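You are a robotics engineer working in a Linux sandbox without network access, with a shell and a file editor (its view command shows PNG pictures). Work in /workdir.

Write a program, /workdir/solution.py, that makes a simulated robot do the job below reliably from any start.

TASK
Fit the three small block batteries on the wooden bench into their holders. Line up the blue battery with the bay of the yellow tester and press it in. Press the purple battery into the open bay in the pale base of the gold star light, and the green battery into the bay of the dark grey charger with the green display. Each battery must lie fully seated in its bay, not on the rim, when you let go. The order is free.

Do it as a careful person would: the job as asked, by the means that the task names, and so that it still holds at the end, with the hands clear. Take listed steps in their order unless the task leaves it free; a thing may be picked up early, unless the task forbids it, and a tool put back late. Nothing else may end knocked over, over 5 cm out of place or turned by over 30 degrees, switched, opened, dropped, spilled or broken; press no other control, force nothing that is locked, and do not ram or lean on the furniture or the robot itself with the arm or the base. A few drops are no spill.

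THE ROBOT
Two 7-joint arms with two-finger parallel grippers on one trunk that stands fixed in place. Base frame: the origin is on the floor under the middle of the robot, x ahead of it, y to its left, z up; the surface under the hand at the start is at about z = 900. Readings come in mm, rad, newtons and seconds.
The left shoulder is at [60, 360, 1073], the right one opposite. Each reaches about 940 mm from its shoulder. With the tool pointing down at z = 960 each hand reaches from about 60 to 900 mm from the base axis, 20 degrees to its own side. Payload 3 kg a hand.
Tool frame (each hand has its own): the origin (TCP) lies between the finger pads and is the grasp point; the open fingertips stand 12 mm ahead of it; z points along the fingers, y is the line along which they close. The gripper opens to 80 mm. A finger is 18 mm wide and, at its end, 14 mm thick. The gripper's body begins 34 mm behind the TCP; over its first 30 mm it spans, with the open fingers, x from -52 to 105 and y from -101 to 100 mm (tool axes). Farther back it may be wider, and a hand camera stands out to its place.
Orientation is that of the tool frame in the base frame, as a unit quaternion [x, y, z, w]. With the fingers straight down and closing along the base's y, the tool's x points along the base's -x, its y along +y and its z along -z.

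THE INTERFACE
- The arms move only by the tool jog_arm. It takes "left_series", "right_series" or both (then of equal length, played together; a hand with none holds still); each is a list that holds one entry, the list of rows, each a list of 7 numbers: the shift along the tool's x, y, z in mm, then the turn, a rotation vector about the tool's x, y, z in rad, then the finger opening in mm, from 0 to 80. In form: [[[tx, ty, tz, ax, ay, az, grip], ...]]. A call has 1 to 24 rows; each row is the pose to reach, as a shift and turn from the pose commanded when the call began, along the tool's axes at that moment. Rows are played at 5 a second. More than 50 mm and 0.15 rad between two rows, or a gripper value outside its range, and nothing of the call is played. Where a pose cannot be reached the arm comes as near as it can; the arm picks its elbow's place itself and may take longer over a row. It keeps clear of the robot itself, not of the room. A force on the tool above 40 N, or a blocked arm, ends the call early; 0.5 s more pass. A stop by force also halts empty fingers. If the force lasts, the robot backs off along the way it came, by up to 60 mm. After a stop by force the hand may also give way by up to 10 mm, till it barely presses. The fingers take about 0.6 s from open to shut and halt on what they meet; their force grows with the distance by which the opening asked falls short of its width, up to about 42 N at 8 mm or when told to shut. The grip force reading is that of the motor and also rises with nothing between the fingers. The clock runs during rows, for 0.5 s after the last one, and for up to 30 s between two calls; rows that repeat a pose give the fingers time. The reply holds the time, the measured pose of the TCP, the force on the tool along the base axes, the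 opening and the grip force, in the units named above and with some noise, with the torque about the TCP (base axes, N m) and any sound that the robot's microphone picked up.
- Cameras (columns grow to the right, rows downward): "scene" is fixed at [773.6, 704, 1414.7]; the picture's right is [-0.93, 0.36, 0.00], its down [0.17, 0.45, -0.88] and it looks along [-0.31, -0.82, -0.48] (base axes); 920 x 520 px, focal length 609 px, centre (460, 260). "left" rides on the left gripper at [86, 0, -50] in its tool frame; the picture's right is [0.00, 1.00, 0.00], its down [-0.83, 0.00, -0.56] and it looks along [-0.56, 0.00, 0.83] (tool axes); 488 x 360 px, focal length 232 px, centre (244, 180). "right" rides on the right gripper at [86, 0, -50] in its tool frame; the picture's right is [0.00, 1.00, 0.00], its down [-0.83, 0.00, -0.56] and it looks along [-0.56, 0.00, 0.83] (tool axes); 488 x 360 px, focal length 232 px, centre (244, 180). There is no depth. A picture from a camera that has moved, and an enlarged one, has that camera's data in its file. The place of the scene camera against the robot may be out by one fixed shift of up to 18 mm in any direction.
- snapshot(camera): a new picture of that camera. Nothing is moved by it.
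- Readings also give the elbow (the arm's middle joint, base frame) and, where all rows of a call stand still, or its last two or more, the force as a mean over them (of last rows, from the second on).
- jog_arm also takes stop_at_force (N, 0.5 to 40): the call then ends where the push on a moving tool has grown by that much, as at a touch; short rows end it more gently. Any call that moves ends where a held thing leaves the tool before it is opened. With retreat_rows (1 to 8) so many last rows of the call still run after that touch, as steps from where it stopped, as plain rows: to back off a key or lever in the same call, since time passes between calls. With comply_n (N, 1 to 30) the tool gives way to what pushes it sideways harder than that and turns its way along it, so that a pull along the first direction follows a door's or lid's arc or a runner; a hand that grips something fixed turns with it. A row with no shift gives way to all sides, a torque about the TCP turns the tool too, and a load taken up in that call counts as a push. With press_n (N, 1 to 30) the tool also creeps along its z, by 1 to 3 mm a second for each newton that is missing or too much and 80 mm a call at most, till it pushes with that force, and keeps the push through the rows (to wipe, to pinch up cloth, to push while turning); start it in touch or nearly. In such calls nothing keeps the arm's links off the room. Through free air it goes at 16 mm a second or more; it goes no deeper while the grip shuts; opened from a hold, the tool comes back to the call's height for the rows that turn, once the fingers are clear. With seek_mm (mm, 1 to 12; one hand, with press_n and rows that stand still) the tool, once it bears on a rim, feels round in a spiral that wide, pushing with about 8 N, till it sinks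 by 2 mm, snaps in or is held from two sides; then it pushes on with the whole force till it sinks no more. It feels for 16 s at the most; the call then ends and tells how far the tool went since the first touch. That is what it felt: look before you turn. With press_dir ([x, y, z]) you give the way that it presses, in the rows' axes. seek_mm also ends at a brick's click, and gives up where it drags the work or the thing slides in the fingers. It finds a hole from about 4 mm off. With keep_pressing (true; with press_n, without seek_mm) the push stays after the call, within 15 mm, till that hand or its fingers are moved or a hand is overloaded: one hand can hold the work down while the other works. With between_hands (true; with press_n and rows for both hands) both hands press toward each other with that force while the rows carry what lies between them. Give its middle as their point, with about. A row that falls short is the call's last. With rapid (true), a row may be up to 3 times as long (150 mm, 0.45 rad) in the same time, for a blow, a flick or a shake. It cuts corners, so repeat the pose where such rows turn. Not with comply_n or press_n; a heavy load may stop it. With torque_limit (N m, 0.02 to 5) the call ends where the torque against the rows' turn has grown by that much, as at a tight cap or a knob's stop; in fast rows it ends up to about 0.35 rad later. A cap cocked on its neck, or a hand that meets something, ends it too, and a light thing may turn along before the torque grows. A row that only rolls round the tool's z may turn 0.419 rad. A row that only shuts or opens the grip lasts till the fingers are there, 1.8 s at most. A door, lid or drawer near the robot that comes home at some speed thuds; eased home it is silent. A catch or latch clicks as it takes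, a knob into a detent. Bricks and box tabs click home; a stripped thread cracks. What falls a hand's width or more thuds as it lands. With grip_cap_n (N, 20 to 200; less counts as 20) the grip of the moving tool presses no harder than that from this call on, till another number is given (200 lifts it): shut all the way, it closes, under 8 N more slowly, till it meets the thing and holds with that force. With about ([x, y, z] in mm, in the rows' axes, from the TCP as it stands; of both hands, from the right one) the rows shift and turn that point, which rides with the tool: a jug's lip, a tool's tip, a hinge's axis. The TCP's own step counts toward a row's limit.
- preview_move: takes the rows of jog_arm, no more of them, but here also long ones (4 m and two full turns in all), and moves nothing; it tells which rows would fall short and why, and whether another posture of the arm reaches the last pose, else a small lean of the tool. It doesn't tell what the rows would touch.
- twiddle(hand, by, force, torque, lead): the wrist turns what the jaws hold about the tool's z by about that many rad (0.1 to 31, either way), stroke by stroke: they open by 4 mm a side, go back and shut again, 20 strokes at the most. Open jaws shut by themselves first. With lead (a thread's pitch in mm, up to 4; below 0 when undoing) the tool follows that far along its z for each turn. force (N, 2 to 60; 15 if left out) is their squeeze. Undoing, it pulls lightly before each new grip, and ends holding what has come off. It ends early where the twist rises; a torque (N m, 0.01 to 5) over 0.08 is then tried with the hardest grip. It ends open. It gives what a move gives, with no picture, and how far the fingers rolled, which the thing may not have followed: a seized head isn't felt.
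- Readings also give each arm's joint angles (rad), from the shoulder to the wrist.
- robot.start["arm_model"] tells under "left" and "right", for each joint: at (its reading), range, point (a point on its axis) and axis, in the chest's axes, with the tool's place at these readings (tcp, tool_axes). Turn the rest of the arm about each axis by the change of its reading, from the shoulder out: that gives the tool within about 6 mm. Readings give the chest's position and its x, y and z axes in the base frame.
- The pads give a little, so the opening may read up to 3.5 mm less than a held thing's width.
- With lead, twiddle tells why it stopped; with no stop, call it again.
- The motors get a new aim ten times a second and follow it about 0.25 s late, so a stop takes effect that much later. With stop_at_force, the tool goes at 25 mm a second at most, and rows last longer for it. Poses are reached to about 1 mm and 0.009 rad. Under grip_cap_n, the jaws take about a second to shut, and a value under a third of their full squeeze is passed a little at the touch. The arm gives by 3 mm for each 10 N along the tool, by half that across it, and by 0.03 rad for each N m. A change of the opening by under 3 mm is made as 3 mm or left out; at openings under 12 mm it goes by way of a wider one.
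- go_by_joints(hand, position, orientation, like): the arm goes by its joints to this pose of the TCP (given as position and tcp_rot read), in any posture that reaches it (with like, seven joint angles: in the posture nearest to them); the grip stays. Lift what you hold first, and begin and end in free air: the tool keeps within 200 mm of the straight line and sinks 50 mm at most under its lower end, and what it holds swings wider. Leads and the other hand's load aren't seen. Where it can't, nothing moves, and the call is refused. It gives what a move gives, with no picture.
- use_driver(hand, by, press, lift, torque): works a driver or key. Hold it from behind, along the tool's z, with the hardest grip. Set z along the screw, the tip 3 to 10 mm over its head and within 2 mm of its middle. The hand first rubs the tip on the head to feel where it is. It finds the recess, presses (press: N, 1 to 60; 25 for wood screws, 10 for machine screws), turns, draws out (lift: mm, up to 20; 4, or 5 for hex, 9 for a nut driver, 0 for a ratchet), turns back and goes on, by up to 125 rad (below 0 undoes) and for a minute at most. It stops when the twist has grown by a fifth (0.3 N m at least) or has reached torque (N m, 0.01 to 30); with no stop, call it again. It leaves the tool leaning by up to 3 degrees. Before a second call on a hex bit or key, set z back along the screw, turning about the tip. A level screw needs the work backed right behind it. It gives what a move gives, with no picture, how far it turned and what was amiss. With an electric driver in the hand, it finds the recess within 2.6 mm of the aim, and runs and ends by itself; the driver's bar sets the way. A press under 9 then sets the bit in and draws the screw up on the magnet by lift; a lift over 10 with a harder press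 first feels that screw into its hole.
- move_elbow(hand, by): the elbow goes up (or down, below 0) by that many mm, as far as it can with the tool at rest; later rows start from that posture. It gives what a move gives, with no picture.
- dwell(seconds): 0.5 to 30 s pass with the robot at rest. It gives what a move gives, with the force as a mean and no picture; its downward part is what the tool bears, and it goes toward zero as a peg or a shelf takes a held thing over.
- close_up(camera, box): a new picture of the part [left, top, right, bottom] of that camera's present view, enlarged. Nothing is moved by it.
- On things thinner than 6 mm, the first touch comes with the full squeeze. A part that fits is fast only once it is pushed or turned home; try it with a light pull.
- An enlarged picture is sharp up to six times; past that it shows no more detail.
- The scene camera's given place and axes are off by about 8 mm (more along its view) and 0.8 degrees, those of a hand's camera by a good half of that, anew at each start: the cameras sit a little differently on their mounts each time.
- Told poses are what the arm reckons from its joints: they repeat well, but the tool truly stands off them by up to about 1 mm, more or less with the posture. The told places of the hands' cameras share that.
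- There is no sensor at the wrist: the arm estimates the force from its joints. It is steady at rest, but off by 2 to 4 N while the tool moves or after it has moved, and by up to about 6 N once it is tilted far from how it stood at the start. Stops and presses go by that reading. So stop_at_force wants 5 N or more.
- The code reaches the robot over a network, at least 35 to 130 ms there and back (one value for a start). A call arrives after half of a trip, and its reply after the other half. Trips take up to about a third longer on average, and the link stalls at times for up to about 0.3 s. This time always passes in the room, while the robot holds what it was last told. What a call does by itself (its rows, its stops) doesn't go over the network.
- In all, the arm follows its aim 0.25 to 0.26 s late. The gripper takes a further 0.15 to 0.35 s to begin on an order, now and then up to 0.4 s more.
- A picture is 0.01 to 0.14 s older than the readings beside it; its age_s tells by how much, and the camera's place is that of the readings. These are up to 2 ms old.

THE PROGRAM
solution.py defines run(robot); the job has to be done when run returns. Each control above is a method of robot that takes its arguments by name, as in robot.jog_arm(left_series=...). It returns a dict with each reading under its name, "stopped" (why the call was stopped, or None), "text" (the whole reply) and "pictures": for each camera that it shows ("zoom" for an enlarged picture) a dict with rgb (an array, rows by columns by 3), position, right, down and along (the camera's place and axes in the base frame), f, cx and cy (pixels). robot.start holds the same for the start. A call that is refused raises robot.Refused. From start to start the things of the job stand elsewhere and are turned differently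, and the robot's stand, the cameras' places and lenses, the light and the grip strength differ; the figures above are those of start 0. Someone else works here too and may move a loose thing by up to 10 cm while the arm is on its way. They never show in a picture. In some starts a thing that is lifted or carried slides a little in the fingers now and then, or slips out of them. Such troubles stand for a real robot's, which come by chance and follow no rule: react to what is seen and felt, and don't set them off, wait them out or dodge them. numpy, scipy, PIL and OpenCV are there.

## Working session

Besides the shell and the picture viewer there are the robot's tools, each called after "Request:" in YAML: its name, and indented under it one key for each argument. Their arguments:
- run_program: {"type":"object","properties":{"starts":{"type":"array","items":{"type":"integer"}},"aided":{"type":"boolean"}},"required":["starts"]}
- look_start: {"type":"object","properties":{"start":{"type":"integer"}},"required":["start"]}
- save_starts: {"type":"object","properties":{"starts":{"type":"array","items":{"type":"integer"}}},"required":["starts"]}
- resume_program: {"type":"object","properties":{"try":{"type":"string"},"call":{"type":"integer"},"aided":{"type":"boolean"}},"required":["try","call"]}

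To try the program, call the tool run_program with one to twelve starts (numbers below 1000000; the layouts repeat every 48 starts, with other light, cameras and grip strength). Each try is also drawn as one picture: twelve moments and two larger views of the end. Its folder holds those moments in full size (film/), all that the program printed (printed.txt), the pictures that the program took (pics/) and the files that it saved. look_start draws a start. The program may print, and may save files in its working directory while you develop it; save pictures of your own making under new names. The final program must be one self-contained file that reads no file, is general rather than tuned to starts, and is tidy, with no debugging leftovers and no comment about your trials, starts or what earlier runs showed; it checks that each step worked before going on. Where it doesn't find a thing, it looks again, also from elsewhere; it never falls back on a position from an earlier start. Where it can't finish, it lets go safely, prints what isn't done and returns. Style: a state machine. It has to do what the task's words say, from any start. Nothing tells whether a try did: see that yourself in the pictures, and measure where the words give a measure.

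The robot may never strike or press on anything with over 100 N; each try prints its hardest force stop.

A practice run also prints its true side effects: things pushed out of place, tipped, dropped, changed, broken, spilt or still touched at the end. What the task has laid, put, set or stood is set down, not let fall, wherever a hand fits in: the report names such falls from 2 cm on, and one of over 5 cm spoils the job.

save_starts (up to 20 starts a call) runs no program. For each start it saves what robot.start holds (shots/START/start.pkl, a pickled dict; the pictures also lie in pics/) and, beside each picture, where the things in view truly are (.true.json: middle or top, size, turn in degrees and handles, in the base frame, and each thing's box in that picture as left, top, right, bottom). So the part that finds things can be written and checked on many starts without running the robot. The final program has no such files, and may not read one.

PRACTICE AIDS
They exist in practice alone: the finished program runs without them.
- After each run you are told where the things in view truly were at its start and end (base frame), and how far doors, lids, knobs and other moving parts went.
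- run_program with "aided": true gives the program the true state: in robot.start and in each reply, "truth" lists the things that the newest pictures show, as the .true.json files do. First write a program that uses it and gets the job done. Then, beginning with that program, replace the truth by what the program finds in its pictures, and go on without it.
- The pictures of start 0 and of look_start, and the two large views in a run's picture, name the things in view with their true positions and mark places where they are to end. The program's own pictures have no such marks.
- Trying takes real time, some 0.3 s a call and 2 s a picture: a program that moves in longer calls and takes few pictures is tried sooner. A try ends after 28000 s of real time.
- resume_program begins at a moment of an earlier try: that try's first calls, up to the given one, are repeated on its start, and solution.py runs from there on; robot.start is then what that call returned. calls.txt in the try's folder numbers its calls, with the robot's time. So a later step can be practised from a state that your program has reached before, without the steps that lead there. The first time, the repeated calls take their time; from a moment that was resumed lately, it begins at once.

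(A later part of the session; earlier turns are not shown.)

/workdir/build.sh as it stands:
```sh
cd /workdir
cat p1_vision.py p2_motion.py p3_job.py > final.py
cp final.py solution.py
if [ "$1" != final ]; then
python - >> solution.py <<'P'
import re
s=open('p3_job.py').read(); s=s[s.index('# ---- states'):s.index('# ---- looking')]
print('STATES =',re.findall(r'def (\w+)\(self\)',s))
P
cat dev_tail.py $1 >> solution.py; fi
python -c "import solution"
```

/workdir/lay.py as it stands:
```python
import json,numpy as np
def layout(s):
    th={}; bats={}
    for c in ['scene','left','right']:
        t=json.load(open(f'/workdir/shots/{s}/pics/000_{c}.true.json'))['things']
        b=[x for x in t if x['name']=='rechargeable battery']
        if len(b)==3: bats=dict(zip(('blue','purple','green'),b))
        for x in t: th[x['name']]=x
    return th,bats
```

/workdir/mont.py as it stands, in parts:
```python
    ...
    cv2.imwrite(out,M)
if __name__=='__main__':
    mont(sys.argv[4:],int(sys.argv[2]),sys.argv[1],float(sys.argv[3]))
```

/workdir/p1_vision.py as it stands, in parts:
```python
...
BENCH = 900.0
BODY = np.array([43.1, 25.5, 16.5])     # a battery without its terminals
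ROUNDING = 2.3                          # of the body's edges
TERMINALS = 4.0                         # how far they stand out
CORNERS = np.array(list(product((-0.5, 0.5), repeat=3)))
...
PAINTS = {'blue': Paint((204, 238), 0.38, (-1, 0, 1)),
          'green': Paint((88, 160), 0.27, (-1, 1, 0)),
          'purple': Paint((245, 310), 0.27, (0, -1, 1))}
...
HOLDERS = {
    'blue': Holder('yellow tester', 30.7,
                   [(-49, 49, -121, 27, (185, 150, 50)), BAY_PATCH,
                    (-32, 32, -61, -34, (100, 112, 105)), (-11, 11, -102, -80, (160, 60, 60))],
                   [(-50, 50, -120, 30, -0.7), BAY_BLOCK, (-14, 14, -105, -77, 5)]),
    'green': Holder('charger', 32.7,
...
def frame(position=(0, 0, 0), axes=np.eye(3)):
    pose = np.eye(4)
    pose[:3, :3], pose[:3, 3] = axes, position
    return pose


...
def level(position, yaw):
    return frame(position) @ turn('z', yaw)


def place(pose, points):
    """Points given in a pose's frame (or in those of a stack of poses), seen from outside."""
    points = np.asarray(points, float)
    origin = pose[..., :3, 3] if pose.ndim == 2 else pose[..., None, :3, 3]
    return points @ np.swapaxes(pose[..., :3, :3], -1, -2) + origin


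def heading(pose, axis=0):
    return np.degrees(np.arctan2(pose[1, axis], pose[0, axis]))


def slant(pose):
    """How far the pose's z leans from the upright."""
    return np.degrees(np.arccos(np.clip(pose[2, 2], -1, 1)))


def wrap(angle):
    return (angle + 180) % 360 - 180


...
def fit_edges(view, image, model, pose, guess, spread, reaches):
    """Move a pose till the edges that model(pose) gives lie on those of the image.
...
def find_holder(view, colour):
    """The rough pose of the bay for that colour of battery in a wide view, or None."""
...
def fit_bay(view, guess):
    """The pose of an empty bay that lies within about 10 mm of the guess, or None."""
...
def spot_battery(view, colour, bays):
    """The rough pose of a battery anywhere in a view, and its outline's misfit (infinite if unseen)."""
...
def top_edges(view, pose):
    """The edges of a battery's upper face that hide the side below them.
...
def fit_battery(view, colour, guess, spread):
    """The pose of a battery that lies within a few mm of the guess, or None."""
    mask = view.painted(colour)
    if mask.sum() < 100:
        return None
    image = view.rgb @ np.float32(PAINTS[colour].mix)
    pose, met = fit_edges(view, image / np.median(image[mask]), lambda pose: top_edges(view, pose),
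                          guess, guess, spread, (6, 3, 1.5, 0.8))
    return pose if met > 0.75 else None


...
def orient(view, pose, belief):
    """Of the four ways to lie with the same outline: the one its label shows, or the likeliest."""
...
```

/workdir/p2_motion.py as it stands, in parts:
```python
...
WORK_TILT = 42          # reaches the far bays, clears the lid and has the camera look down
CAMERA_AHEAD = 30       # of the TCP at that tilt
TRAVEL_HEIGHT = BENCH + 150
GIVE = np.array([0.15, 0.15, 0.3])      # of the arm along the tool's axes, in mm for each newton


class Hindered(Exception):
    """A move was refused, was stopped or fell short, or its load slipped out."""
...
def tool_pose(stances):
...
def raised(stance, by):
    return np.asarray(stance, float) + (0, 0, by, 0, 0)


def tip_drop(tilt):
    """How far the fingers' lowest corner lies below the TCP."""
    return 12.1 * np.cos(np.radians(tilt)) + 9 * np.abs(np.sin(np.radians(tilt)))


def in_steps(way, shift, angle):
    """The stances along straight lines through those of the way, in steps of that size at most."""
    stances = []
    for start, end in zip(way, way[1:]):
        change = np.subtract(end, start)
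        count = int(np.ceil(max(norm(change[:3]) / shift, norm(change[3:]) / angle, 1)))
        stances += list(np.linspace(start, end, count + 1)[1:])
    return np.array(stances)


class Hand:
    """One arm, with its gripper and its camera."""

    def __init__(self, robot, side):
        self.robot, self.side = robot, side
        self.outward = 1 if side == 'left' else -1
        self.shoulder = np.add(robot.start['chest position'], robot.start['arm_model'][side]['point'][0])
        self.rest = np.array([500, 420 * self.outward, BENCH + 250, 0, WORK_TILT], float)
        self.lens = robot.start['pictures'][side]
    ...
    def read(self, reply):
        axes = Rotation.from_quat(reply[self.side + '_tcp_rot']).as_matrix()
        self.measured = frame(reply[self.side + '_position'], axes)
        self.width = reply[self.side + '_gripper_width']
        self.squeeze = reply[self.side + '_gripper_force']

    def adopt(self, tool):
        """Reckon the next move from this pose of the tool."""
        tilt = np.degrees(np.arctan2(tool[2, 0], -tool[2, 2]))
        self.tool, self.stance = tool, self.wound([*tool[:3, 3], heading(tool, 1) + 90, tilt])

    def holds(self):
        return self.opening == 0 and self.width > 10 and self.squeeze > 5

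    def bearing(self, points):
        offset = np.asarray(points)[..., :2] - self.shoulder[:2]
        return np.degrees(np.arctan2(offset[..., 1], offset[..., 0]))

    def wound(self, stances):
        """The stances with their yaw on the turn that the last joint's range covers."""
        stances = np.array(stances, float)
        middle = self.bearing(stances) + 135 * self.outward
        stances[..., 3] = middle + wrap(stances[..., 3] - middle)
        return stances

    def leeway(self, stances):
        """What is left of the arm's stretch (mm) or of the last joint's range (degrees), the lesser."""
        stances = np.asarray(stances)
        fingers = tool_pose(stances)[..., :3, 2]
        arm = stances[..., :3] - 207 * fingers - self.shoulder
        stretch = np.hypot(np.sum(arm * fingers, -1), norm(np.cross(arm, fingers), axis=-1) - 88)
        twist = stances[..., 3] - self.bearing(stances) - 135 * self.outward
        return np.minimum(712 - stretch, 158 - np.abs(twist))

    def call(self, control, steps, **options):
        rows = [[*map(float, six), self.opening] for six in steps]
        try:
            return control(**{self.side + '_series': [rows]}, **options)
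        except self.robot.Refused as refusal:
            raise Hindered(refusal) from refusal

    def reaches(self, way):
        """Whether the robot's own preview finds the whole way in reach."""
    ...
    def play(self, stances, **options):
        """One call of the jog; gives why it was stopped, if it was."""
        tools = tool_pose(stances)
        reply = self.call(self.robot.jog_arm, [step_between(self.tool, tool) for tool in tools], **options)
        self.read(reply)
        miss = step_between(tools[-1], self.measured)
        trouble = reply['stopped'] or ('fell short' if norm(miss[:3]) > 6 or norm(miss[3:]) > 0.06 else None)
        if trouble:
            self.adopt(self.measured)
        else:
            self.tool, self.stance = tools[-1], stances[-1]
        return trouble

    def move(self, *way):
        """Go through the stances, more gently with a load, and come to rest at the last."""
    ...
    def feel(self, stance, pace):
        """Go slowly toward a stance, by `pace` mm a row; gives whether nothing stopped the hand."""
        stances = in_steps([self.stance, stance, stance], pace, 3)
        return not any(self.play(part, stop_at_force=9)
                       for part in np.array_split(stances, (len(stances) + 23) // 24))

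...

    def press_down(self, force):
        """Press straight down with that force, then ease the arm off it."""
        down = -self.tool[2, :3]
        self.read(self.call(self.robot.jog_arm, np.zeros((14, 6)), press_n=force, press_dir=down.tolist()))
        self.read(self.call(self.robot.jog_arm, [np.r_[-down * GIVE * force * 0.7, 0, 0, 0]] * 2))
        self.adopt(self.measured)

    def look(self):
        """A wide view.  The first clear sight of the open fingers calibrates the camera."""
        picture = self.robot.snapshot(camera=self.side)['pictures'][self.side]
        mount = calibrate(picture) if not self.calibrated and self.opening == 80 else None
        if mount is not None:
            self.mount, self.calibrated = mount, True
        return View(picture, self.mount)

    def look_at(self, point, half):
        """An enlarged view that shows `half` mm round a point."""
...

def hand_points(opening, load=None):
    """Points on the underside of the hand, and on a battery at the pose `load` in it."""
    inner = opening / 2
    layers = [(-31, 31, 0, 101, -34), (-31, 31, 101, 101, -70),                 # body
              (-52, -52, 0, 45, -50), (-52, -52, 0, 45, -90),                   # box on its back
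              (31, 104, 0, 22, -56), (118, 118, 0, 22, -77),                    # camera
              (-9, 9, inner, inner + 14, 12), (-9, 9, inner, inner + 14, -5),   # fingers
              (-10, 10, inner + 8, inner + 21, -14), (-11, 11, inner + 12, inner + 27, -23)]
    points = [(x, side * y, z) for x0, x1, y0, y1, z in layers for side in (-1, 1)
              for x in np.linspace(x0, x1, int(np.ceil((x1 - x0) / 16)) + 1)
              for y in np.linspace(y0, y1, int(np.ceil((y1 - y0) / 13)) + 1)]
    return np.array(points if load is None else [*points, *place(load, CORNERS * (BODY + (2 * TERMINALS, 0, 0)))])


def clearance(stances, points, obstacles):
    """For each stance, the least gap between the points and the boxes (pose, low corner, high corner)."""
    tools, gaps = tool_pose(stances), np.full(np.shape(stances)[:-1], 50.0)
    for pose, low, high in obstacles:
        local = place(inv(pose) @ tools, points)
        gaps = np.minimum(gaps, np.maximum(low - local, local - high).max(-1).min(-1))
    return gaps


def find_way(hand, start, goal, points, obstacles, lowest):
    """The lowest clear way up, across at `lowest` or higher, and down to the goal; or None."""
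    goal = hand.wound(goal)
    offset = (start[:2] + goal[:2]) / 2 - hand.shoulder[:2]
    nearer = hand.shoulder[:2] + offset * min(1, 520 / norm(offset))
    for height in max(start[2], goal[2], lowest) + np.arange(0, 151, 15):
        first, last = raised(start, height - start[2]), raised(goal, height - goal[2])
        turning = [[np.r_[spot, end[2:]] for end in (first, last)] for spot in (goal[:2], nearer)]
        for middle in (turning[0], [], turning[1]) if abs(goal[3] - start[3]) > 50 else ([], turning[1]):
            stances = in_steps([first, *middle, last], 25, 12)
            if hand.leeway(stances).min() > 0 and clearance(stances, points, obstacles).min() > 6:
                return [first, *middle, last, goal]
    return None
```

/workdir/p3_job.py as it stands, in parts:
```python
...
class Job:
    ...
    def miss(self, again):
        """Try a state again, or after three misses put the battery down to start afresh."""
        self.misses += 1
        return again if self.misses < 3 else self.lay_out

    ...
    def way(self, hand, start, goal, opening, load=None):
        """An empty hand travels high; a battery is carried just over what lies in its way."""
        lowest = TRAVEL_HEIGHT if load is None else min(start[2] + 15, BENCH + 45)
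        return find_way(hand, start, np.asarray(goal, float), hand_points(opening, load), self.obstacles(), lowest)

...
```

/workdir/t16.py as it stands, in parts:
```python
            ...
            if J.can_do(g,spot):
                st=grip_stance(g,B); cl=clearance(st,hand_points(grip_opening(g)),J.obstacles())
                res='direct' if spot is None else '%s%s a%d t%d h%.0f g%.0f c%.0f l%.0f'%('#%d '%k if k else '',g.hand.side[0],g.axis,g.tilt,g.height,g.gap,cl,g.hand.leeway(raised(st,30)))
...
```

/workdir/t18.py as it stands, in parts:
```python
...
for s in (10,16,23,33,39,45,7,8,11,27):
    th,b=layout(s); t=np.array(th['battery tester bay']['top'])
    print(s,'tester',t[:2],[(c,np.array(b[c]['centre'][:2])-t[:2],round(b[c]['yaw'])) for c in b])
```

View /workdir/v/a.png

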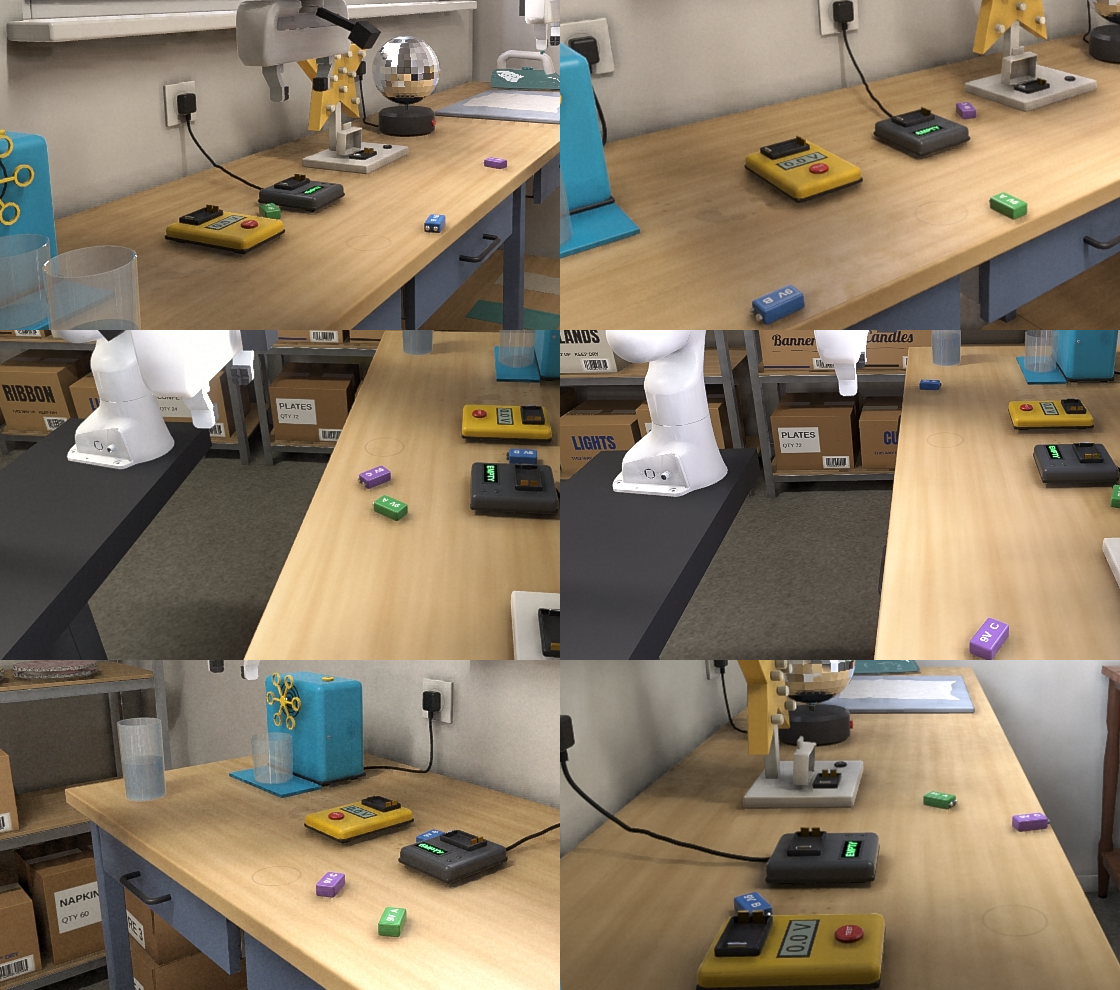

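```bash
cd /workdir && python - <<'E'
import re
p=open('p1_vision.py').read()
p=p.replace("""    image = view.rgb @ np.float32(PAINTS[colour].mix)
    pose, met = fit_edges(view, image / np.median(image[mask]), lambda pose: top_edges(view, pose),
                          guess, guess, spread, (6, 3, 1.5, 0.8))
""","""    image = view.rgb @ np.float32(PAINTS[colour].mix)
    image = np.maximum(image / np.median(image[mask]), -0.2)
    pose, met = fit_edges(view, image, lambda pose: top_edges(view, pose), guess, guess, spread, (6, 3, 1.5, 0.8))
""")
open('p1_vision.py','w').write(p)

p=open('p2_motion.py').read()
old=p[p.index("    def leeway(self"):p.index("    def call(self")]
new='''    def slack(self, stances):
        """How much farther the arm could stretch."""
        fingers = tool_pose(stances)[..., :3, 2]
        arm = np.asarray(stances)[..., :3] - 207 * fingers - self.shoulder
        return 712 - np.hypot(np.sum(arm * fingers, -1), norm(np.cross(arm, fingers), axis=-1) - 88)

    def leeway(self, stances):
        """What is left of the arm's stretch (mm) or of the last joint's range (degrees), the lesser."""
        twist = np.asarray(stances)[..., 3] - self.bearing(stances) - 135 * self.outward
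        return np.minimum(self.slack(stances), 158 - np.abs(twist))

    def drawn_in(self, stance):
        """The stance, brought as much nearer to the shoulder as it takes to reach it with ease."""
        stance = np.array(stance, float)
        inward = self.shoulder[:2] - stance[:2]
        stance[:2] += 1.1 * max(10 - self.slack(stance), 0) * inward / norm(inward)
        return stance

'''
p=p.replace(old,new)
p=p.replace("""norm(miss[:3]) > 6 or norm(miss[3:]) > 0.06 else None)
        if trouble:
""","""norm(miss[:3]) > 12 or norm(miss[3:]) > 0.08 else None)
        if trouble or norm(miss[:3]) > 3:
""")
old=p[p.index("def find_way("):]
new='''def find_ways(hand, start, goal, points, obstacles, lowest):
    """Clear ways up, across at `lowest` or higher, and down to the goal; the lowest first."""
    goal = hand.wound(goal)
    offset = (start[:2] + goal[:2]) / 2 - hand.shoulder[:2]
    nearer = hand.shoulder[:2] + offset * min(1, 520 / norm(offset))
    turning_spots = [goal[:2], None, nearer] if abs(goal[3] - start[3]) > 50 else [None, nearer]
    for height, spot in product(max(start[2], goal[2], lowest) + np.arange(0, 151, 15), turning_spots):
        first, last = (raised(end, min(height - end[2], HOVER)) for end in (start, goal))
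        turning = [] if spot is None else [np.r_[spot, end[2:]] for end in (start, goal)]
        across = [hand.drawn_in(raised(stance, height - stance[2])) for stance in (start, *turning, goal)]
        stances = in_steps([first, *across, last], 25, 12)
        aside = np.minimum(*(norm((stances - end)[:, [0, 1, 3, 4]], axis=1) for end in (start, goal)))
        if hand.leeway(stances).min() > 0 and np.all(clearance(stances, points, obstacles)[aside > 1] > 5):
            yield [first, *across, last, goal]
'''
p=p.replace(old,new)
p=p.replace("""TRAVEL_HEIGHT = BENCH + 150
""","""TRAVEL_HEIGHT = BENCH + 150
HOVER = 30              # the last stretch above a grip is upright, and the hand looks from its top
""")
old=p[p.index("def in_steps("):p.index("class Hand:")]
new='''def in_steps(way, shift, angle):
    """The stances along straight lines through those of the way, in steps of that size at most."""
    stances = []
    for start, end in zip(way, way[1:]):
        change = np.subtract(end, start)
        count = int(np.ceil(max(norm(change[:3]) / shift, norm(change[3:]) / angle)))
        stances += list(np.linspace(start, end, count + 1)[1:]) + [end]
    return np.array(stances)


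'''
open('p2_motion.py','w').write(p)
E
grep -n "in_steps" p2_motion.py p3_job.py
```

```text
p2_motion.py:43:def in_steps(way, shift, angle):
p2_motion.py:120:        for tool in tool_pose(in_steps([self.stance, *way], 1000, 80)):
p2_motion.py:145:        stances = in_steps([self.stance, *np.repeat(way, 2, axis=0)], *pace)
p2_motion.py:153:        stances = in_steps([self.stance, stance, stance], pace, 3)
p2_motion.py:223:        stances = in_steps([first, *across, last], 25, 12)
```

```bash
cd /workdir && python - <<'E'
p=open('p2_motion.py').read()
old=p[p.index("    def press_down(self"):p.index("    def look(self)")]
new='''    def press_down(self, force, **options):
        """Press straight down with that force, then ease the arm off it."""
        down = -self.tool[2, :3]
        self.call(self.robot.jog_arm, np.zeros((14, 6)), press_n=force, press_dir=down.tolist(), **options)
        self.read(self.call(self.robot.jog_arm, [np.r_[-down * GIVE * force * 0.7, 0, 0, 0]] * 2))
        self.adopt(self.measured)

'''
p=p.replace(old,new)
old=p[p.index("def hand_points("):p.index("def clearance(")]
new='''def hand_points(shut, opened, load=None):
    """Points on the underside of the hand, its fingers between two openings, and on a battery in it."""
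    inner, outer = shut / 2, opened / 2
    layers = [(-31, 31, 0, 101, -34), (-31, 31, 101, 101, -70),                 # body
              (-52, -52, 0, 45, -50), (-52, -52, 0, 45, -90),                   # box on its back
              (31, 104, 0, 22, -56), (118, 118, 0, 22, -77),                    # camera
              (-9, 9, inner, outer + 14, 12), (-9, 9, inner, outer + 14, -5),   # fingers
              (-10, 10, inner + 8, outer + 21, -14), (-11, 11, inner + 12, outer + 27, -23)]
    points = [(x, side * y, z) for x0, x1, y0, y1, z in layers for side in (-1, 1)
              for x in np.linspace(x0, x1, int(np.ceil((x1 - x0) / 16)) + 1)
              for y in np.linspace(y0, y1, int(np.ceil((y1 - y0) / 13)) + 1)]
    return np.array(points if load is None else [*points, *place(load, CORNERS * (BODY + (2 * TERMINALS, 0, 0)))])


'''
p=p.replace(old,new)
open('p2_motion.py','w').write(p)
E
cat > p3_job.py <<'E'


# ---------------------------------------------------------------- grips

HIGH_GRIP = 11.7        # fingertips over the battery's underside: above the contacts, below its rounding
HIGH_GRIP_RANGE = 9.8, 14.2
SEAT = np.array([-1.6, 0, BODY[2] / 2])     # the middle of a seated battery's body in its bay
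OVER_BAY = 16           # a carried battery's underside over the bay's floor
PRESS = 12              # newtons

# How to take a battery: the hand, the body's axis along which the fingers close (index and sign),
# the hand's tilt, the fingertips' height over the underside, and the gap at each open finger.
Grip = namedtuple('Grip', 'hand axis sign tilt height gap')


def underside(battery):
    return battery[2, 3] - BODY[np.abs(battery[2, :3]).argmax()] / 2


def grip_width(grip):
    """What the fingers close on; low down at the ends they meet the terminals."""
    return BODY[grip.axis] + TERMINALS * (grip.axis == 0 and grip.height < HIGH_GRIP)


def grip_opening(grip):
    return grip_width(grip) + 2 * grip.gap


def grip_points(grip):
    return hand_points(grip_width(grip), grip_opening(grip))


def grip_stance(grip, battery):
    x, y, _ = place(battery, ((grip_width(grip) - BODY[grip.axis]) / 2, 0, 0))
    z = underside(battery) + grip.height + tip_drop(grip.tilt)
    return grip.hand.wound([x, y, z, heading(battery, grip.axis) + 90 * grip.sign, grip.tilt])


def stance_for(hand, load, tilt, middle, yaw):
    """The stance that has the middle of a held battery at that point and its terminals at that yaw."""
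    stance = np.array([0, 0, 0, yaw - heading(tool_pose([0, 0, 0, 0, tilt]) @ load), tilt], float)
    stance[:3] = middle - (tool_pose(stance) @ load)[:3, 3]
    return hand.wound(stance)


def is_seated(battery, bay, allowance):
    """Resting on the rim, the clip or the contacts, a battery has its middle over 3 mm too high."""
    off = place(inv(bay), battery[:3, 3]) - SEAT
    return (norm(off[:2]) < 12 and -4 < off[2] < allowance and slant(battery) < 8
            and abs(wrap(heading(battery) - heading(bay))) < 20)


# ---------------------------------------------------------------- the job

VIEWPOINTS = [(690, 200), (690, -260), (690, -20), (570, 330), (570, 70), (570, -130), (570, -390),
              (720, 400), (720, 90), (720, -440), (470, 200), (470, -200)]
MOST_LOOKS = 24         # at one battery, before it is given up


class Job:
    """The state machine.  Each state is a method that returns the next state."""

    def __init__(self, robot):
        self.hands = [Hand(robot, 'left'), Hand(robot, 'right')]
        self.bays, self.batteries = {}, {}      # poses, by the battery's colour
        self.seated, self.given_up = set(), {}
        self.looks = Counter()
        self.rechecked = False
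        self.hand = self.hands[0]               # the hand at work
        self.colour = None                      # the battery at work
        self.grip = None
        self.for_bay = False                    # whether that grip is the one for the bay
        self.load = None                        # the battery's pose in the hand
        self.misses = 0                         # of this load at the bay
        self.hindrances = 0                     # since the last look at a battery

    def run(self):
        state = self.survey
        while state:
            try:
                state = state()
            except Hindered:
                self.hindrances += 1
                state = self.recover if self.hindrances < 6 else self.abort
        for colour, holder in HOLDERS.items():
            if colour not in self.seated:
                reason = self.given_up.get(colour, 'the arm could not move on')
                print(f'Not done: the {colour} battery is not seated in the {holder.name}; {reason}.')

    # ---- states

    def survey(self):
        """Look over the bench from place after place till cameras, bays and batteries are known."""
        for x, y in VIEWPOINTS:
            if all(hand.calibrated for hand in self.hands) and not self.missing():
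                break
            with suppress(NoWay):
                self.travel(self.hand_for((x, y)), [x, y, BENCH + 230, 0, WORK_TILT], 80)
                self.observe()
        for colour in self.missing():
            self.given_up[colour] = 'it or its holder was not found'
        return self.choose

    def choose(self):
        """Take up the battery that was tried least.  When all are in, look once more at the earlier ones."""
        waiting = [colour for colour in HOLDERS if colour not in self.seated and colour not in self.given_up]
        if waiting:
            self.colour = min(waiting, key=lambda colour: self.looks[colour])
            return self.locate
        if self.rechecked:
            return self.finish
        self.rechecked, self.seated = True, self.seated & {self.colour}
        return self.choose

    def locate(self):
        """See from straight above how the battery lies."""
        colour, self.hindrances = self.colour, 0
        self.looks[colour] += 1
        if self.looks[colour] > MOST_LOOKS:
            self.given_up[colour] = 'every try to grip and fit it failed'
            return self.choose
        belief = self.batteries[colour]
        self.go_above(belief[:3, 3])
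        if colour not in self.observe():
            del self.batteries[colour]
            return self.survey
        if norm((self.batteries[colour] - belief)[:2, 3]) > 25:
            return self.locate
        view = self.hand.look_at(self.batteries[colour][:3, 3], 55)
        rough, _ = spot_battery(view, colour, self.bays)
        battery = None if rough is None else fit_battery(view, colour, rough, [20, 20, 10, 0.05, 0.05, 0.3])
        if battery is None:
            return self.locate
        self.batteries[colour] = battery = orient(view, battery, belief)
        near_seat = norm(place(inv(self.bays[colour]), battery[:3, 3]) - SEAT) < 14
        return self.check if near_seat else self.plan

    def plan(self):
        """Choose the grip for the bay if the battery lies right for it, or one to lay it out."""
        battery = self.batteries[self.colour]
        for_bay = [(grip, None) for grip in self.bay_grips(battery)]
        for grip, spot in islice(chain(for_bay, self.lay_out_plans(battery)), 12):
            self.take(grip.hand)
            if self.can_do(grip, spot):
                self.grip, self.for_bay = grip, spot is None
                return self.approach
        self.looks[self.colour] += 5
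        return self.choose

    def approach(self):
        """Bring the open fingers round the battery, looking again on the way down."""
        hand, grip = self.hand, self.grip
        stance = grip_stance(grip, self.batteries[self.colour])
        self.travel(hand, raised(stance, HOVER), grip_opening(grip))
        for _ in range(3 if self.for_bay else 1):
            belief = self.batteries[self.colour]
            battery = fit_battery(hand.look_at(belief[:3, 3], 42), self.colour, belief, [5, 5, 2, 0.02, 0.02, 0.1])
            if battery is None or norm((battery - belief)[:3, 3]) > 7:
                return self.withdraw
            self.batteries[self.colour] = battery
            stance = grip_stance(grip, battery)
            off = stance - hand.stance
            if abs(off[2]) < 0.5 and norm(off[:2]) < 1.2:
                break
            if off[2] < -10:
                hand.move(raised(stance, 16))
            if not hand.feel(stance, 3):
                return self.withdraw
        return self.pick_up

    def pick_up(self):
        """Shut the fingers and make sure that they have the battery."""
        hand = self.hand
        hand.grip(0)
        if not hand.holds() or not -3.5 < hand.width - BODY[self.grip.axis] < TERMINALS + 2:
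            hand.grip(grip_opening(self.grip))
            return self.withdraw
        self.load, self.misses = inv(hand.tool) @ self.batteries[self.colour], 0
        self.load[1, 3] = -self.load[1, 0] * max(hand.width - BODY[0], 0) / 2       # the jaws centre it
        return self.carry if self.for_bay else self.lay_out

    def lay_out(self):
        """Carry the battery to a free spot before its holder, turned for the grip for the bay."""
        for _, spot in self.spots(self.hand, self.load, self.hand.stance[4])[:8]:
            with suppress(NoWay):
                self.bring(*self.route(raised(spot, 12)))
                return self.set_down
        raise NoWay

    def set_down(self):
        """Lower the battery till it touches, and let go."""
        hand = self.hand
        height = place(hand.tool @ self.load, CORNERS * (BODY - ROUNDING * 0.3))[:, 2].min() - BENCH
        hand.feel(raised(hand.stance, -height - 0.7), 1.6)
        self.let_go()
        return self.withdraw

    def carry(self):
        """Bring the battery up to its holder, and see that the holder is still there."""
        hand, colour = self.hand, self.colour
        self.bring(*self.route(self.before_bay(125)))
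        bay = fit_bay(hand.look_at(self.bays[colour][:3, 3], 45), self.bays[colour])
        if bay is None:
            self.observe()
            return self.miss(self.carry)
        self.bays[colour] = bay
        return self.line_up

    def line_up(self):
        """Just short of the bay, see it and the held battery in one picture and line them up."""
        hand, colour = self.hand, self.colour
        for _ in range(3):
            self.bring(self.before_bay(34))
            view = hand.look_at(place(self.bays[colour], (0, -15, 15)), 46)
            bay, battery = fit_bay(view, self.bays[colour]), self.see_load(view)
            if battery is None or slant(battery) > 14:
                return self.lay_out
            height = hand.stance[2] - tip_drop(hand.stance[4]) - underside(battery)
            if not HIGH_GRIP_RANGE[0] < height < HIGH_GRIP_RANGE[1]:
                return self.lay_out
            if bay is None:
                return self.miss(self.carry)
            self.bays[colour] = bay
            if abs(place(inv(bay), battery[:3, 3])[0] - SEAT[0]) < 1.5:
                break
        return self.insert

    def insert(self):
        """Lower the battery into the bay and press it home; let go only if it is seen to be seated."""
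        hand, bay = self.hand, self.bays[self.colour]
        above = self.before_bay(0)
        self.bring(above)
        hand.feel(raised(above, 1.5 - OVER_BAY), 1.6)
        if hand.stance[2] > above[2] - OVER_BAY + 5:
            hand.press_down(PRESS, seek_mm=2)
        else:
            hand.press_down(PRESS)
        battery = self.see_load(hand.look_at(place(bay, SEAT), 42))
        if battery is None or not is_seated(battery, bay, 2.7):
            self.bring(raised(hand.stance, above[2] - hand.stance[2]))
            return self.miss(self.line_up)
        self.let_go()
        hand.move(raised(hand.stance, HOVER))
        return self.check

    def check(self):
        """With the fingers off it, see from close above that the battery lies flat on the bay's floor."""
        hand, colour, bay = self.hand, self.colour, self.bays[self.colour]
        stance = [*place(bay, (0, -CAMERA_AHEAD, 62)), heading(bay) + 90, WORK_TILT]
        hand.move(hand.wound(stance))
        view = hand.look_at(place(bay, SEAT), 38)
        battery = fit_battery(view, colour, self.batteries[colour], [5, 5, 5, 0.03, 0.03, 0.1])
        if battery is None:
            return self.locate
        self.batteries[colour] = battery = orient(view, battery, battery)
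        if not is_seated(battery, bay, 2):
            return self.plan
        self.seated.add(colour)
        return self.choose

    def withdraw(self):
        """Lift the empty hand clear."""
        hand, self.load = self.hand, None
        if hand.stance[2] < TRAVEL_HEIGHT - HOVER:
            hand.move(hand.drawn_in(raised(hand.stance, HOVER)))
        return self.locate if self.colour in self.batteries else self.survey

    def recover(self):
        """After a hindrance: put a held battery down, or note where it left the hand, and look anew."""
        if self.load is None:
            return self.withdraw
        if self.hand.holds():
            return self.lay_out if self.hindrances < 3 else self.set_down
        self.batteries[self.colour] = self.hand.tool @ self.load
        return self.withdraw

    def abort(self):
        """The arm is hindered again and again: put down what it holds, and stop."""
        if self.load is not None and self.hand.holds():
            with suppress(Hindered):
                self.set_down()
        return self.finish

    def finish(self):
        for hand in self.hands:
            with suppress(Hindered):
                self.park(hand)

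    # ---- looking

    def missing(self):
        return [colour for colour in HOLDERS
                if colour not in self.given_up and not (colour in self.bays and colour in self.batteries)]

    def observe(self):
        """Note from a wide view what is new or has been moved; gives the batteries in view."""
        view, seen = self.hand.look(), []
        if not self.hand.calibrated:
            return seen
        for colour in HOLDERS:
            rough, known = find_holder(view, colour), self.bays.get(colour)
            if rough is not None and (known is None or norm((rough - known)[:2, 3]) > 15):
                bay = fit_bay(self.hand.look_at(rough[:3, 3], 55), rough)
                if bay is not None:
                    self.bays[colour] = bay
                elif known is not None and norm(rough[:2, 3] - view.eye[:2]) < 60:    # its bay may be filled
                    self.bays[colour] = rough
        for colour in HOLDERS:
            rough, misfit = spot_battery(view, colour, self.bays)
            known = self.batteries.get(colour)
            if rough is not None and (colour != self.colour or self.load is None):
                seen.append(colour)
                if known is None or colour == self.colour or misfit < 3 and norm((rough - known)[:2, 3]) > 8:
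                    self.batteries[colour] = rough
        return seen

    def see_load(self, view):
        """Where the held battery is, which may have slid in the fingers; None if it is not seen there."""
        battery = fit_battery(view, self.colour, view.tool @ self.load, [3, 3, 3, 0.12, 0.02, 0.03])
        if battery is not None:
            self.load = inv(view.tool) @ battery
        return battery

    # ---- moving

    def hand_for(self, point):
        return self.hands[0 if point[1] > 0 else 1]

    def take(self, hand):
        """Make this the hand at work, with the other one out of its way."""
        for other in self.hands:
            if other is not hand:
                self.park(other)
        self.hand = hand

    def park(self, hand):
        if norm(hand.stance - hand.rest) > 10:
            self.hand = hand
            hand.move(*self.route(hand.rest))

    def travel(self, hand, stance, opening):
        """Take the empty hand to a stance, with the fingers that far open before it comes down."""
        self.take(hand)
        lift, *way = self.route(stance)
        if hand.opening != opening and hand.stance[2] < TRAVEL_HEIGHT - HOVER:
            hand.move(lift, way.pop(0))
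        hand.opening = float(opening)
        hand.move(*way)

    def go_above(self, point):
        """Have a camera look straight down on a point, or as nearly so as there is room."""
        hand = self.hand_for(point)
        for back, yaw in product((CAMERA_AHEAD, 60, 100), (hand.bearing(point), 0)):
            x, y, _ = place(level(point, yaw), (-back, 0, 0))
            with suppress(NoWay):
                return self.travel(hand, [x, y, TRAVEL_HEIGHT, yaw, WORK_TILT], 80)
        raise NoWay

    def bring(self, *way):
        """Follow a way; the battery must still be in the fingers at its end."""
        self.hand.move(*way)
        if not self.hand.holds():
            raise Hindered('the battery slipped out')

    def let_go(self):
        self.batteries[self.colour], self.load = self.hand.tool @ self.load, None
        self.hand.grip(min(self.hand.width + 11, 80))

    def before_bay(self, distance):
        """The stance that holds the battery in line with its bay, that far in front and above the rim."""
        bay = self.bays[self.colour]
        middle = place(bay, SEAT + (0, -distance, OVER_BAY))
        return stance_for(self.hand, self.load, WORK_TILT, middle, heading(bay))

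    def miss(self, again):
        """Try a state again, or after three misses put the battery down to start afresh."""
        self.misses += 1
        return again if self.misses < 3 else self.lay_out

    # ---- planning

    def obstacles(self):
        boxes = [(bay, np.array([x0, y0, -50]), np.array([x1, y1, top]))
                 for colour, bay in self.bays.items() for x0, x1, y0, y1, top in HOLDERS[colour].blocks]
        half = BODY / 2 + (TERMINALS, 1, 1)
        return boxes + [(pose, -half, half) for colour, pose in self.batteries.items() if colour != self.colour]

    def ways(self, hand, start, goal, load=None):
        """An empty hand travels high; a battery is carried just over what lies in its way."""
        if load is None:
            points, lowest = hand_points(60, 60), TRAVEL_HEIGHT
        else:
            width = np.abs(load[1, :3]) @ BODY
            points, lowest = hand_points(width, width, load), min(start[2] + 15, BENCH + 45)
        return find_ways(hand, start, goal, points, self.obstacles(), lowest)

    def route(self, goal):
        """A clear way in reach for the hand at work."""
        for way in islice(self.ways(self.hand, self.hand.stance, goal, self.load), 4):
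            if self.hand.reaches(way):
                return way
        raise NoWay

    def bay_grips(self, battery):
        """The grips by which a battery at this pose can go straight into its bay."""
        bay, grips = self.bays[self.colour], []
        if slant(battery) < 8 and abs(wrap(heading(battery) - heading(bay))) < 45:
            for hand in sorted(self.hands, key=lambda hand: -hand.outward * (bay + battery)[1, 3]):
                grip = Grip(hand, 0, 1, WORK_TILT, HIGH_GRIP, 7)
                stances = [grip_stance(grip, pose) for pose in (battery, bay @ frame(SEAT + (0, 0, OVER_BAY)))]
                if hand.leeway(stances).min() > 5 and clearance(stances[0], grip_points(grip), self.obstacles()) > 5:
                    grips.append(grip)
        return grips

    def spots(self, hand, load, tilt):
        """Stances that set a held battery down before its holder, with their costs, the best first.

        A battery whose label is not up is also rolled over in the hand, so that it tips a face on.
        """
        bay, options = self.bays[self.colour], []
        label_up = (tool_pose([0, 0, 0, 0, tilt]) @ load)[2, 2] > 0.7
        for end_tilt in [tilt] + [end for end in (tilt - 70, tilt + 70) if -26 < end < 46 and not label_up]:
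            held = tool_pose([0, 0, 0, 0, end_tilt]) @ load
            half_height = np.abs(held[2, :3]) @ BODY / 2
            for x, y, twist in product(range(-150, 151, 50), (-165, -200), (0, -30, 30, -90, 90, 180)):
                middle = [*place(bay, (x, y, 0))[:2], BENCH + half_height]
                stance = stance_for(hand, load, end_tilt, middle, heading(bay) + twist)
                cost = abs(x) / 40 - y / 50 + abs(twist) / 15 + 25 * (abs(twist) > 45) - 40 * held[2, 2]
                options.append((cost, stance))
        costs, stances = (np.array(column) for column in zip(*options))
        obstacles = self.obstacles()
        gaps = clearance(stances, hand_points(25, 60, load), obstacles)
        around = clearance(stances, load[None, :3, 3], obstacles)
        leeway = hand.leeway(raised(stances, HOVER))
        costs = costs - np.minimum(gaps, 15) - np.minimum(leeway, 20) / 4 - around / 2
        usable = (gaps > 4) & (leeway > 0) & (stances[:, 2] - tip_drop(stances[:, 4]) > BENCH + 1)
        return [(costs[i], stances[i]) for i in np.argsort(costs) if usable[i]]

    def lay_out_plans(self, battery):
        """Pairs of a grip and a stance to set the battery down, the best first."""
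        obstacles, ranked, plans = self.obstacles(), [], []
        axes = np.delete(np.arange(3), np.abs(battery[2, :3]).argmax())
        for hand, axis, height, gap in product(self.hands, axes, (3, 6, 8.5, 10.5, 12.5), (7, 3.5)):
            grips = [Grip(hand, axis, sign, tilt, height, gap) for sign in (1, -1) for tilt in range(-25, 46, 5)]
            stances, points = np.array([grip_stance(grip, battery) for grip in grips]), grip_points(grips[0])
            gaps = clearance(stances, points, obstacles)
            leeway = np.minimum(hand.leeway(stances), hand.leeway(raised(stances, HOVER)))
            sideways = place(tool_pose(stances), points)[..., 1] * np.sign(battery[1, 3])
            costs = (-2 * np.minimum(gaps, 8) - np.minimum(leeway, 20) / 4 + np.abs(stances[:, 4]) / 10
                     + height ** 2 / 20 + (axis == 0) - gap / 2 + sideways.max(1) / 40 + 2 * (hand is not self.hand))
            ranked += [(cost, grip) for cost, grip, ok in zip(costs, grips, (gaps > 0.5) & (leeway > 0)) if ok]
        kinds = set()
        for cost, grip in sorted(ranked, key=lambda entry: entry[0]):
            rolls = slant(battery) > 45 and grip.tilt in (-25, 45)
            kind = grip.hand, grip.axis, grip.sign, (grip.tilt, grip.height) if rolls else grip.tilt // 25
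            if kind not in kinds:
                kinds.add(kind)
                load = inv(tool_pose(grip_stance(grip, battery))) @ battery
                plans += [(cost + more, grip, spot) for more, spot in self.spots(grip.hand, load, grip.tilt)[:1]]
        for _, grip, spot in sorted(plans, key=lambda plan: plan[0]):
            yield grip, spot

    def can_do(self, grip, spot):
        """Whether there is a way to the grip, and from there to the spot if one is given."""
        hand, battery = grip.hand, self.batteries[self.colour]
        stance = grip_stance(grip, battery)
        there = next(self.ways(hand, hand.stance, stance), None)
        load = inv(tool_pose(stance)) @ battery
        onward = [stance] if spot is None else next(self.ways(hand, stance, spot, load), None)
        return bool(there and onward) and hand.reaches(there + onward)


def run(robot):
    Job(robot).run()
E
sh build.sh; sed -i 's/hand_points(grip_opening(g))/grip_points(g)/' t16.py; python t16.py | grep -E "#|NONE|AGAIN|c[0-9] |h[6-9]|h1|g4|t[1-4]"
```

```text
10 l a0 t0 h3 g7 c50 l67             l a1 t-5 h12 g4 c8 l6             r a1 t0 h3 g7 c50 l35              1.8
16 l a1 t0 h3 g7 c50 l28             l a1 t0 h3 g7 c50 l87             r a1 t-25 h8 g7 c9 l15             1.6
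18 l a0 t0 h3 g7 c8 l37              r a0 t0 h3 g7 c17 l45             r a1 t0 h3 g7 c27 l124             2.1
23 l a1 t25 h8 g7 c7 l11             r a1 t0 h3 g7 c32 l57             r a1 t0 h3 g7 c50 l93              2.0
27 l a0 t0 h3 g4 c8 l17              r a1 t0 h3 g7 c35 l114            r a1 t0 h3 g7 c50 l55              2.2
28 l a0 t0 h3 g7 c14 l45             l a0 t-10 h3 g7 c9 l59            direct                             1.5
33 l a0 t0 h3 g7 c50 l41             r a0 t25 h12 g7 c1 l4             r a0 t0 h3 g7 c50 l78              1.5
44 l a1 t0 h3 g7 c19 l24             l a0 t0 h3 g7 c50 l42             r a1 t-5 h3 g7 c8 l41              2.0
45 l a0 t20 h3 g4 c4 l9              r a1 t0 h3 g7 c50 l64             r a1 t0 h3 g7 c50 l100             1.8
```

```bash
cd /workdir && cat > t20.py <<'E'
# Monte Carlo coverage of the planner near the holders
import pickle,time,sys
from final import *
from lay import layout
np.set_printoptions(precision=0,suppress=True,linewidth=190)
class R: pass
r=R(); r.start=pickle.load(open('shots/0/start.pkl','rb'))
def job(t):
    J=Job(r)
    for c,o in(('blue',(0,0,930.7)),('green',(-23,-210,932.7)),('purple',(-10,-495,922.7))): J.bays[c]=level(np.add([*t,0],o),-90)
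    for h in J.hands: h.reaches=lambda w:True; h.stance=h.rest
    return J
def gap(J,B):
    pts=place(B,[(x,y,0) for x in np.linspace(-22,26,9) for y in (-13,0,13)])
    return min(np.maximum(lo-place(inv(P),pts),place(inv(P),pts)-hi)[:,:2].max(1).min() for P,lo,hi in J.obstacles() if hi[2]<0)
if __name__=='__main__':
    g=[]
    for s in range(48):
        th,b=layout(s); t=th['battery tester bay']['top'][:2]; J=job(t)
        g+=[(gap(J,level([*b[c]['centre'][:2],908],b[c]['yaw'])),*np.subtract(b[c]['centre'][:2],t),*b[c]['centre'][:2]) for c in b]
    g=np.array(g); print('gaps',np.sort(g[:,0])[:25]); print(g.min(0),g.max(0))
    rng=np.random.default_rng(int(sys.argv[1])); n=0; bad=0
    while n<int(sys.argv[2]):
        t=rng.choice([803,853,903]),rng.choice([150,200,250]); J=job(t)
        p=np.array([rng.uniform(-170,30),rng.uniform(-720,200)]); B=level([*(p+t),908.25],rng.uniform(-180,180))
        if not 12<gap(J,B)<70 or B[0,3]>890: continue
        n+=1; c=rng.choice(list(HOLDERS)); J.colour=c; J.batteries={c:B}; J.hand=J.hand_for(B[:3,3]); res=None
        for k,(g,spot) in enumerate(islice(chain([(g,None) for g in J.bay_grips(B)],J.lay_out_plans(B)),12)):
            if J.can_do(g,spot): res=g; break
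        if res is None: bad+=1; print('NONE',t,p,round(heading(B)),'gap %.0f'%gap(J,B))
    print(bad,n)
E
python t20.py 1 150
```

```text
gaps [11. 11. 15. 16. 16. 17. 17. 18. 18. 18. 18. 20. 22. 24. 25. 25. 26. 27. 27. 28. 29. 29. 31. 33. 35.]
[  11. -320. -649.  494. -477.] [229.  15. 204. 880. 454.]
NONE (np.int64(853), np.int64(200)) [  27. -346.] -72 gap 55
1 150
```

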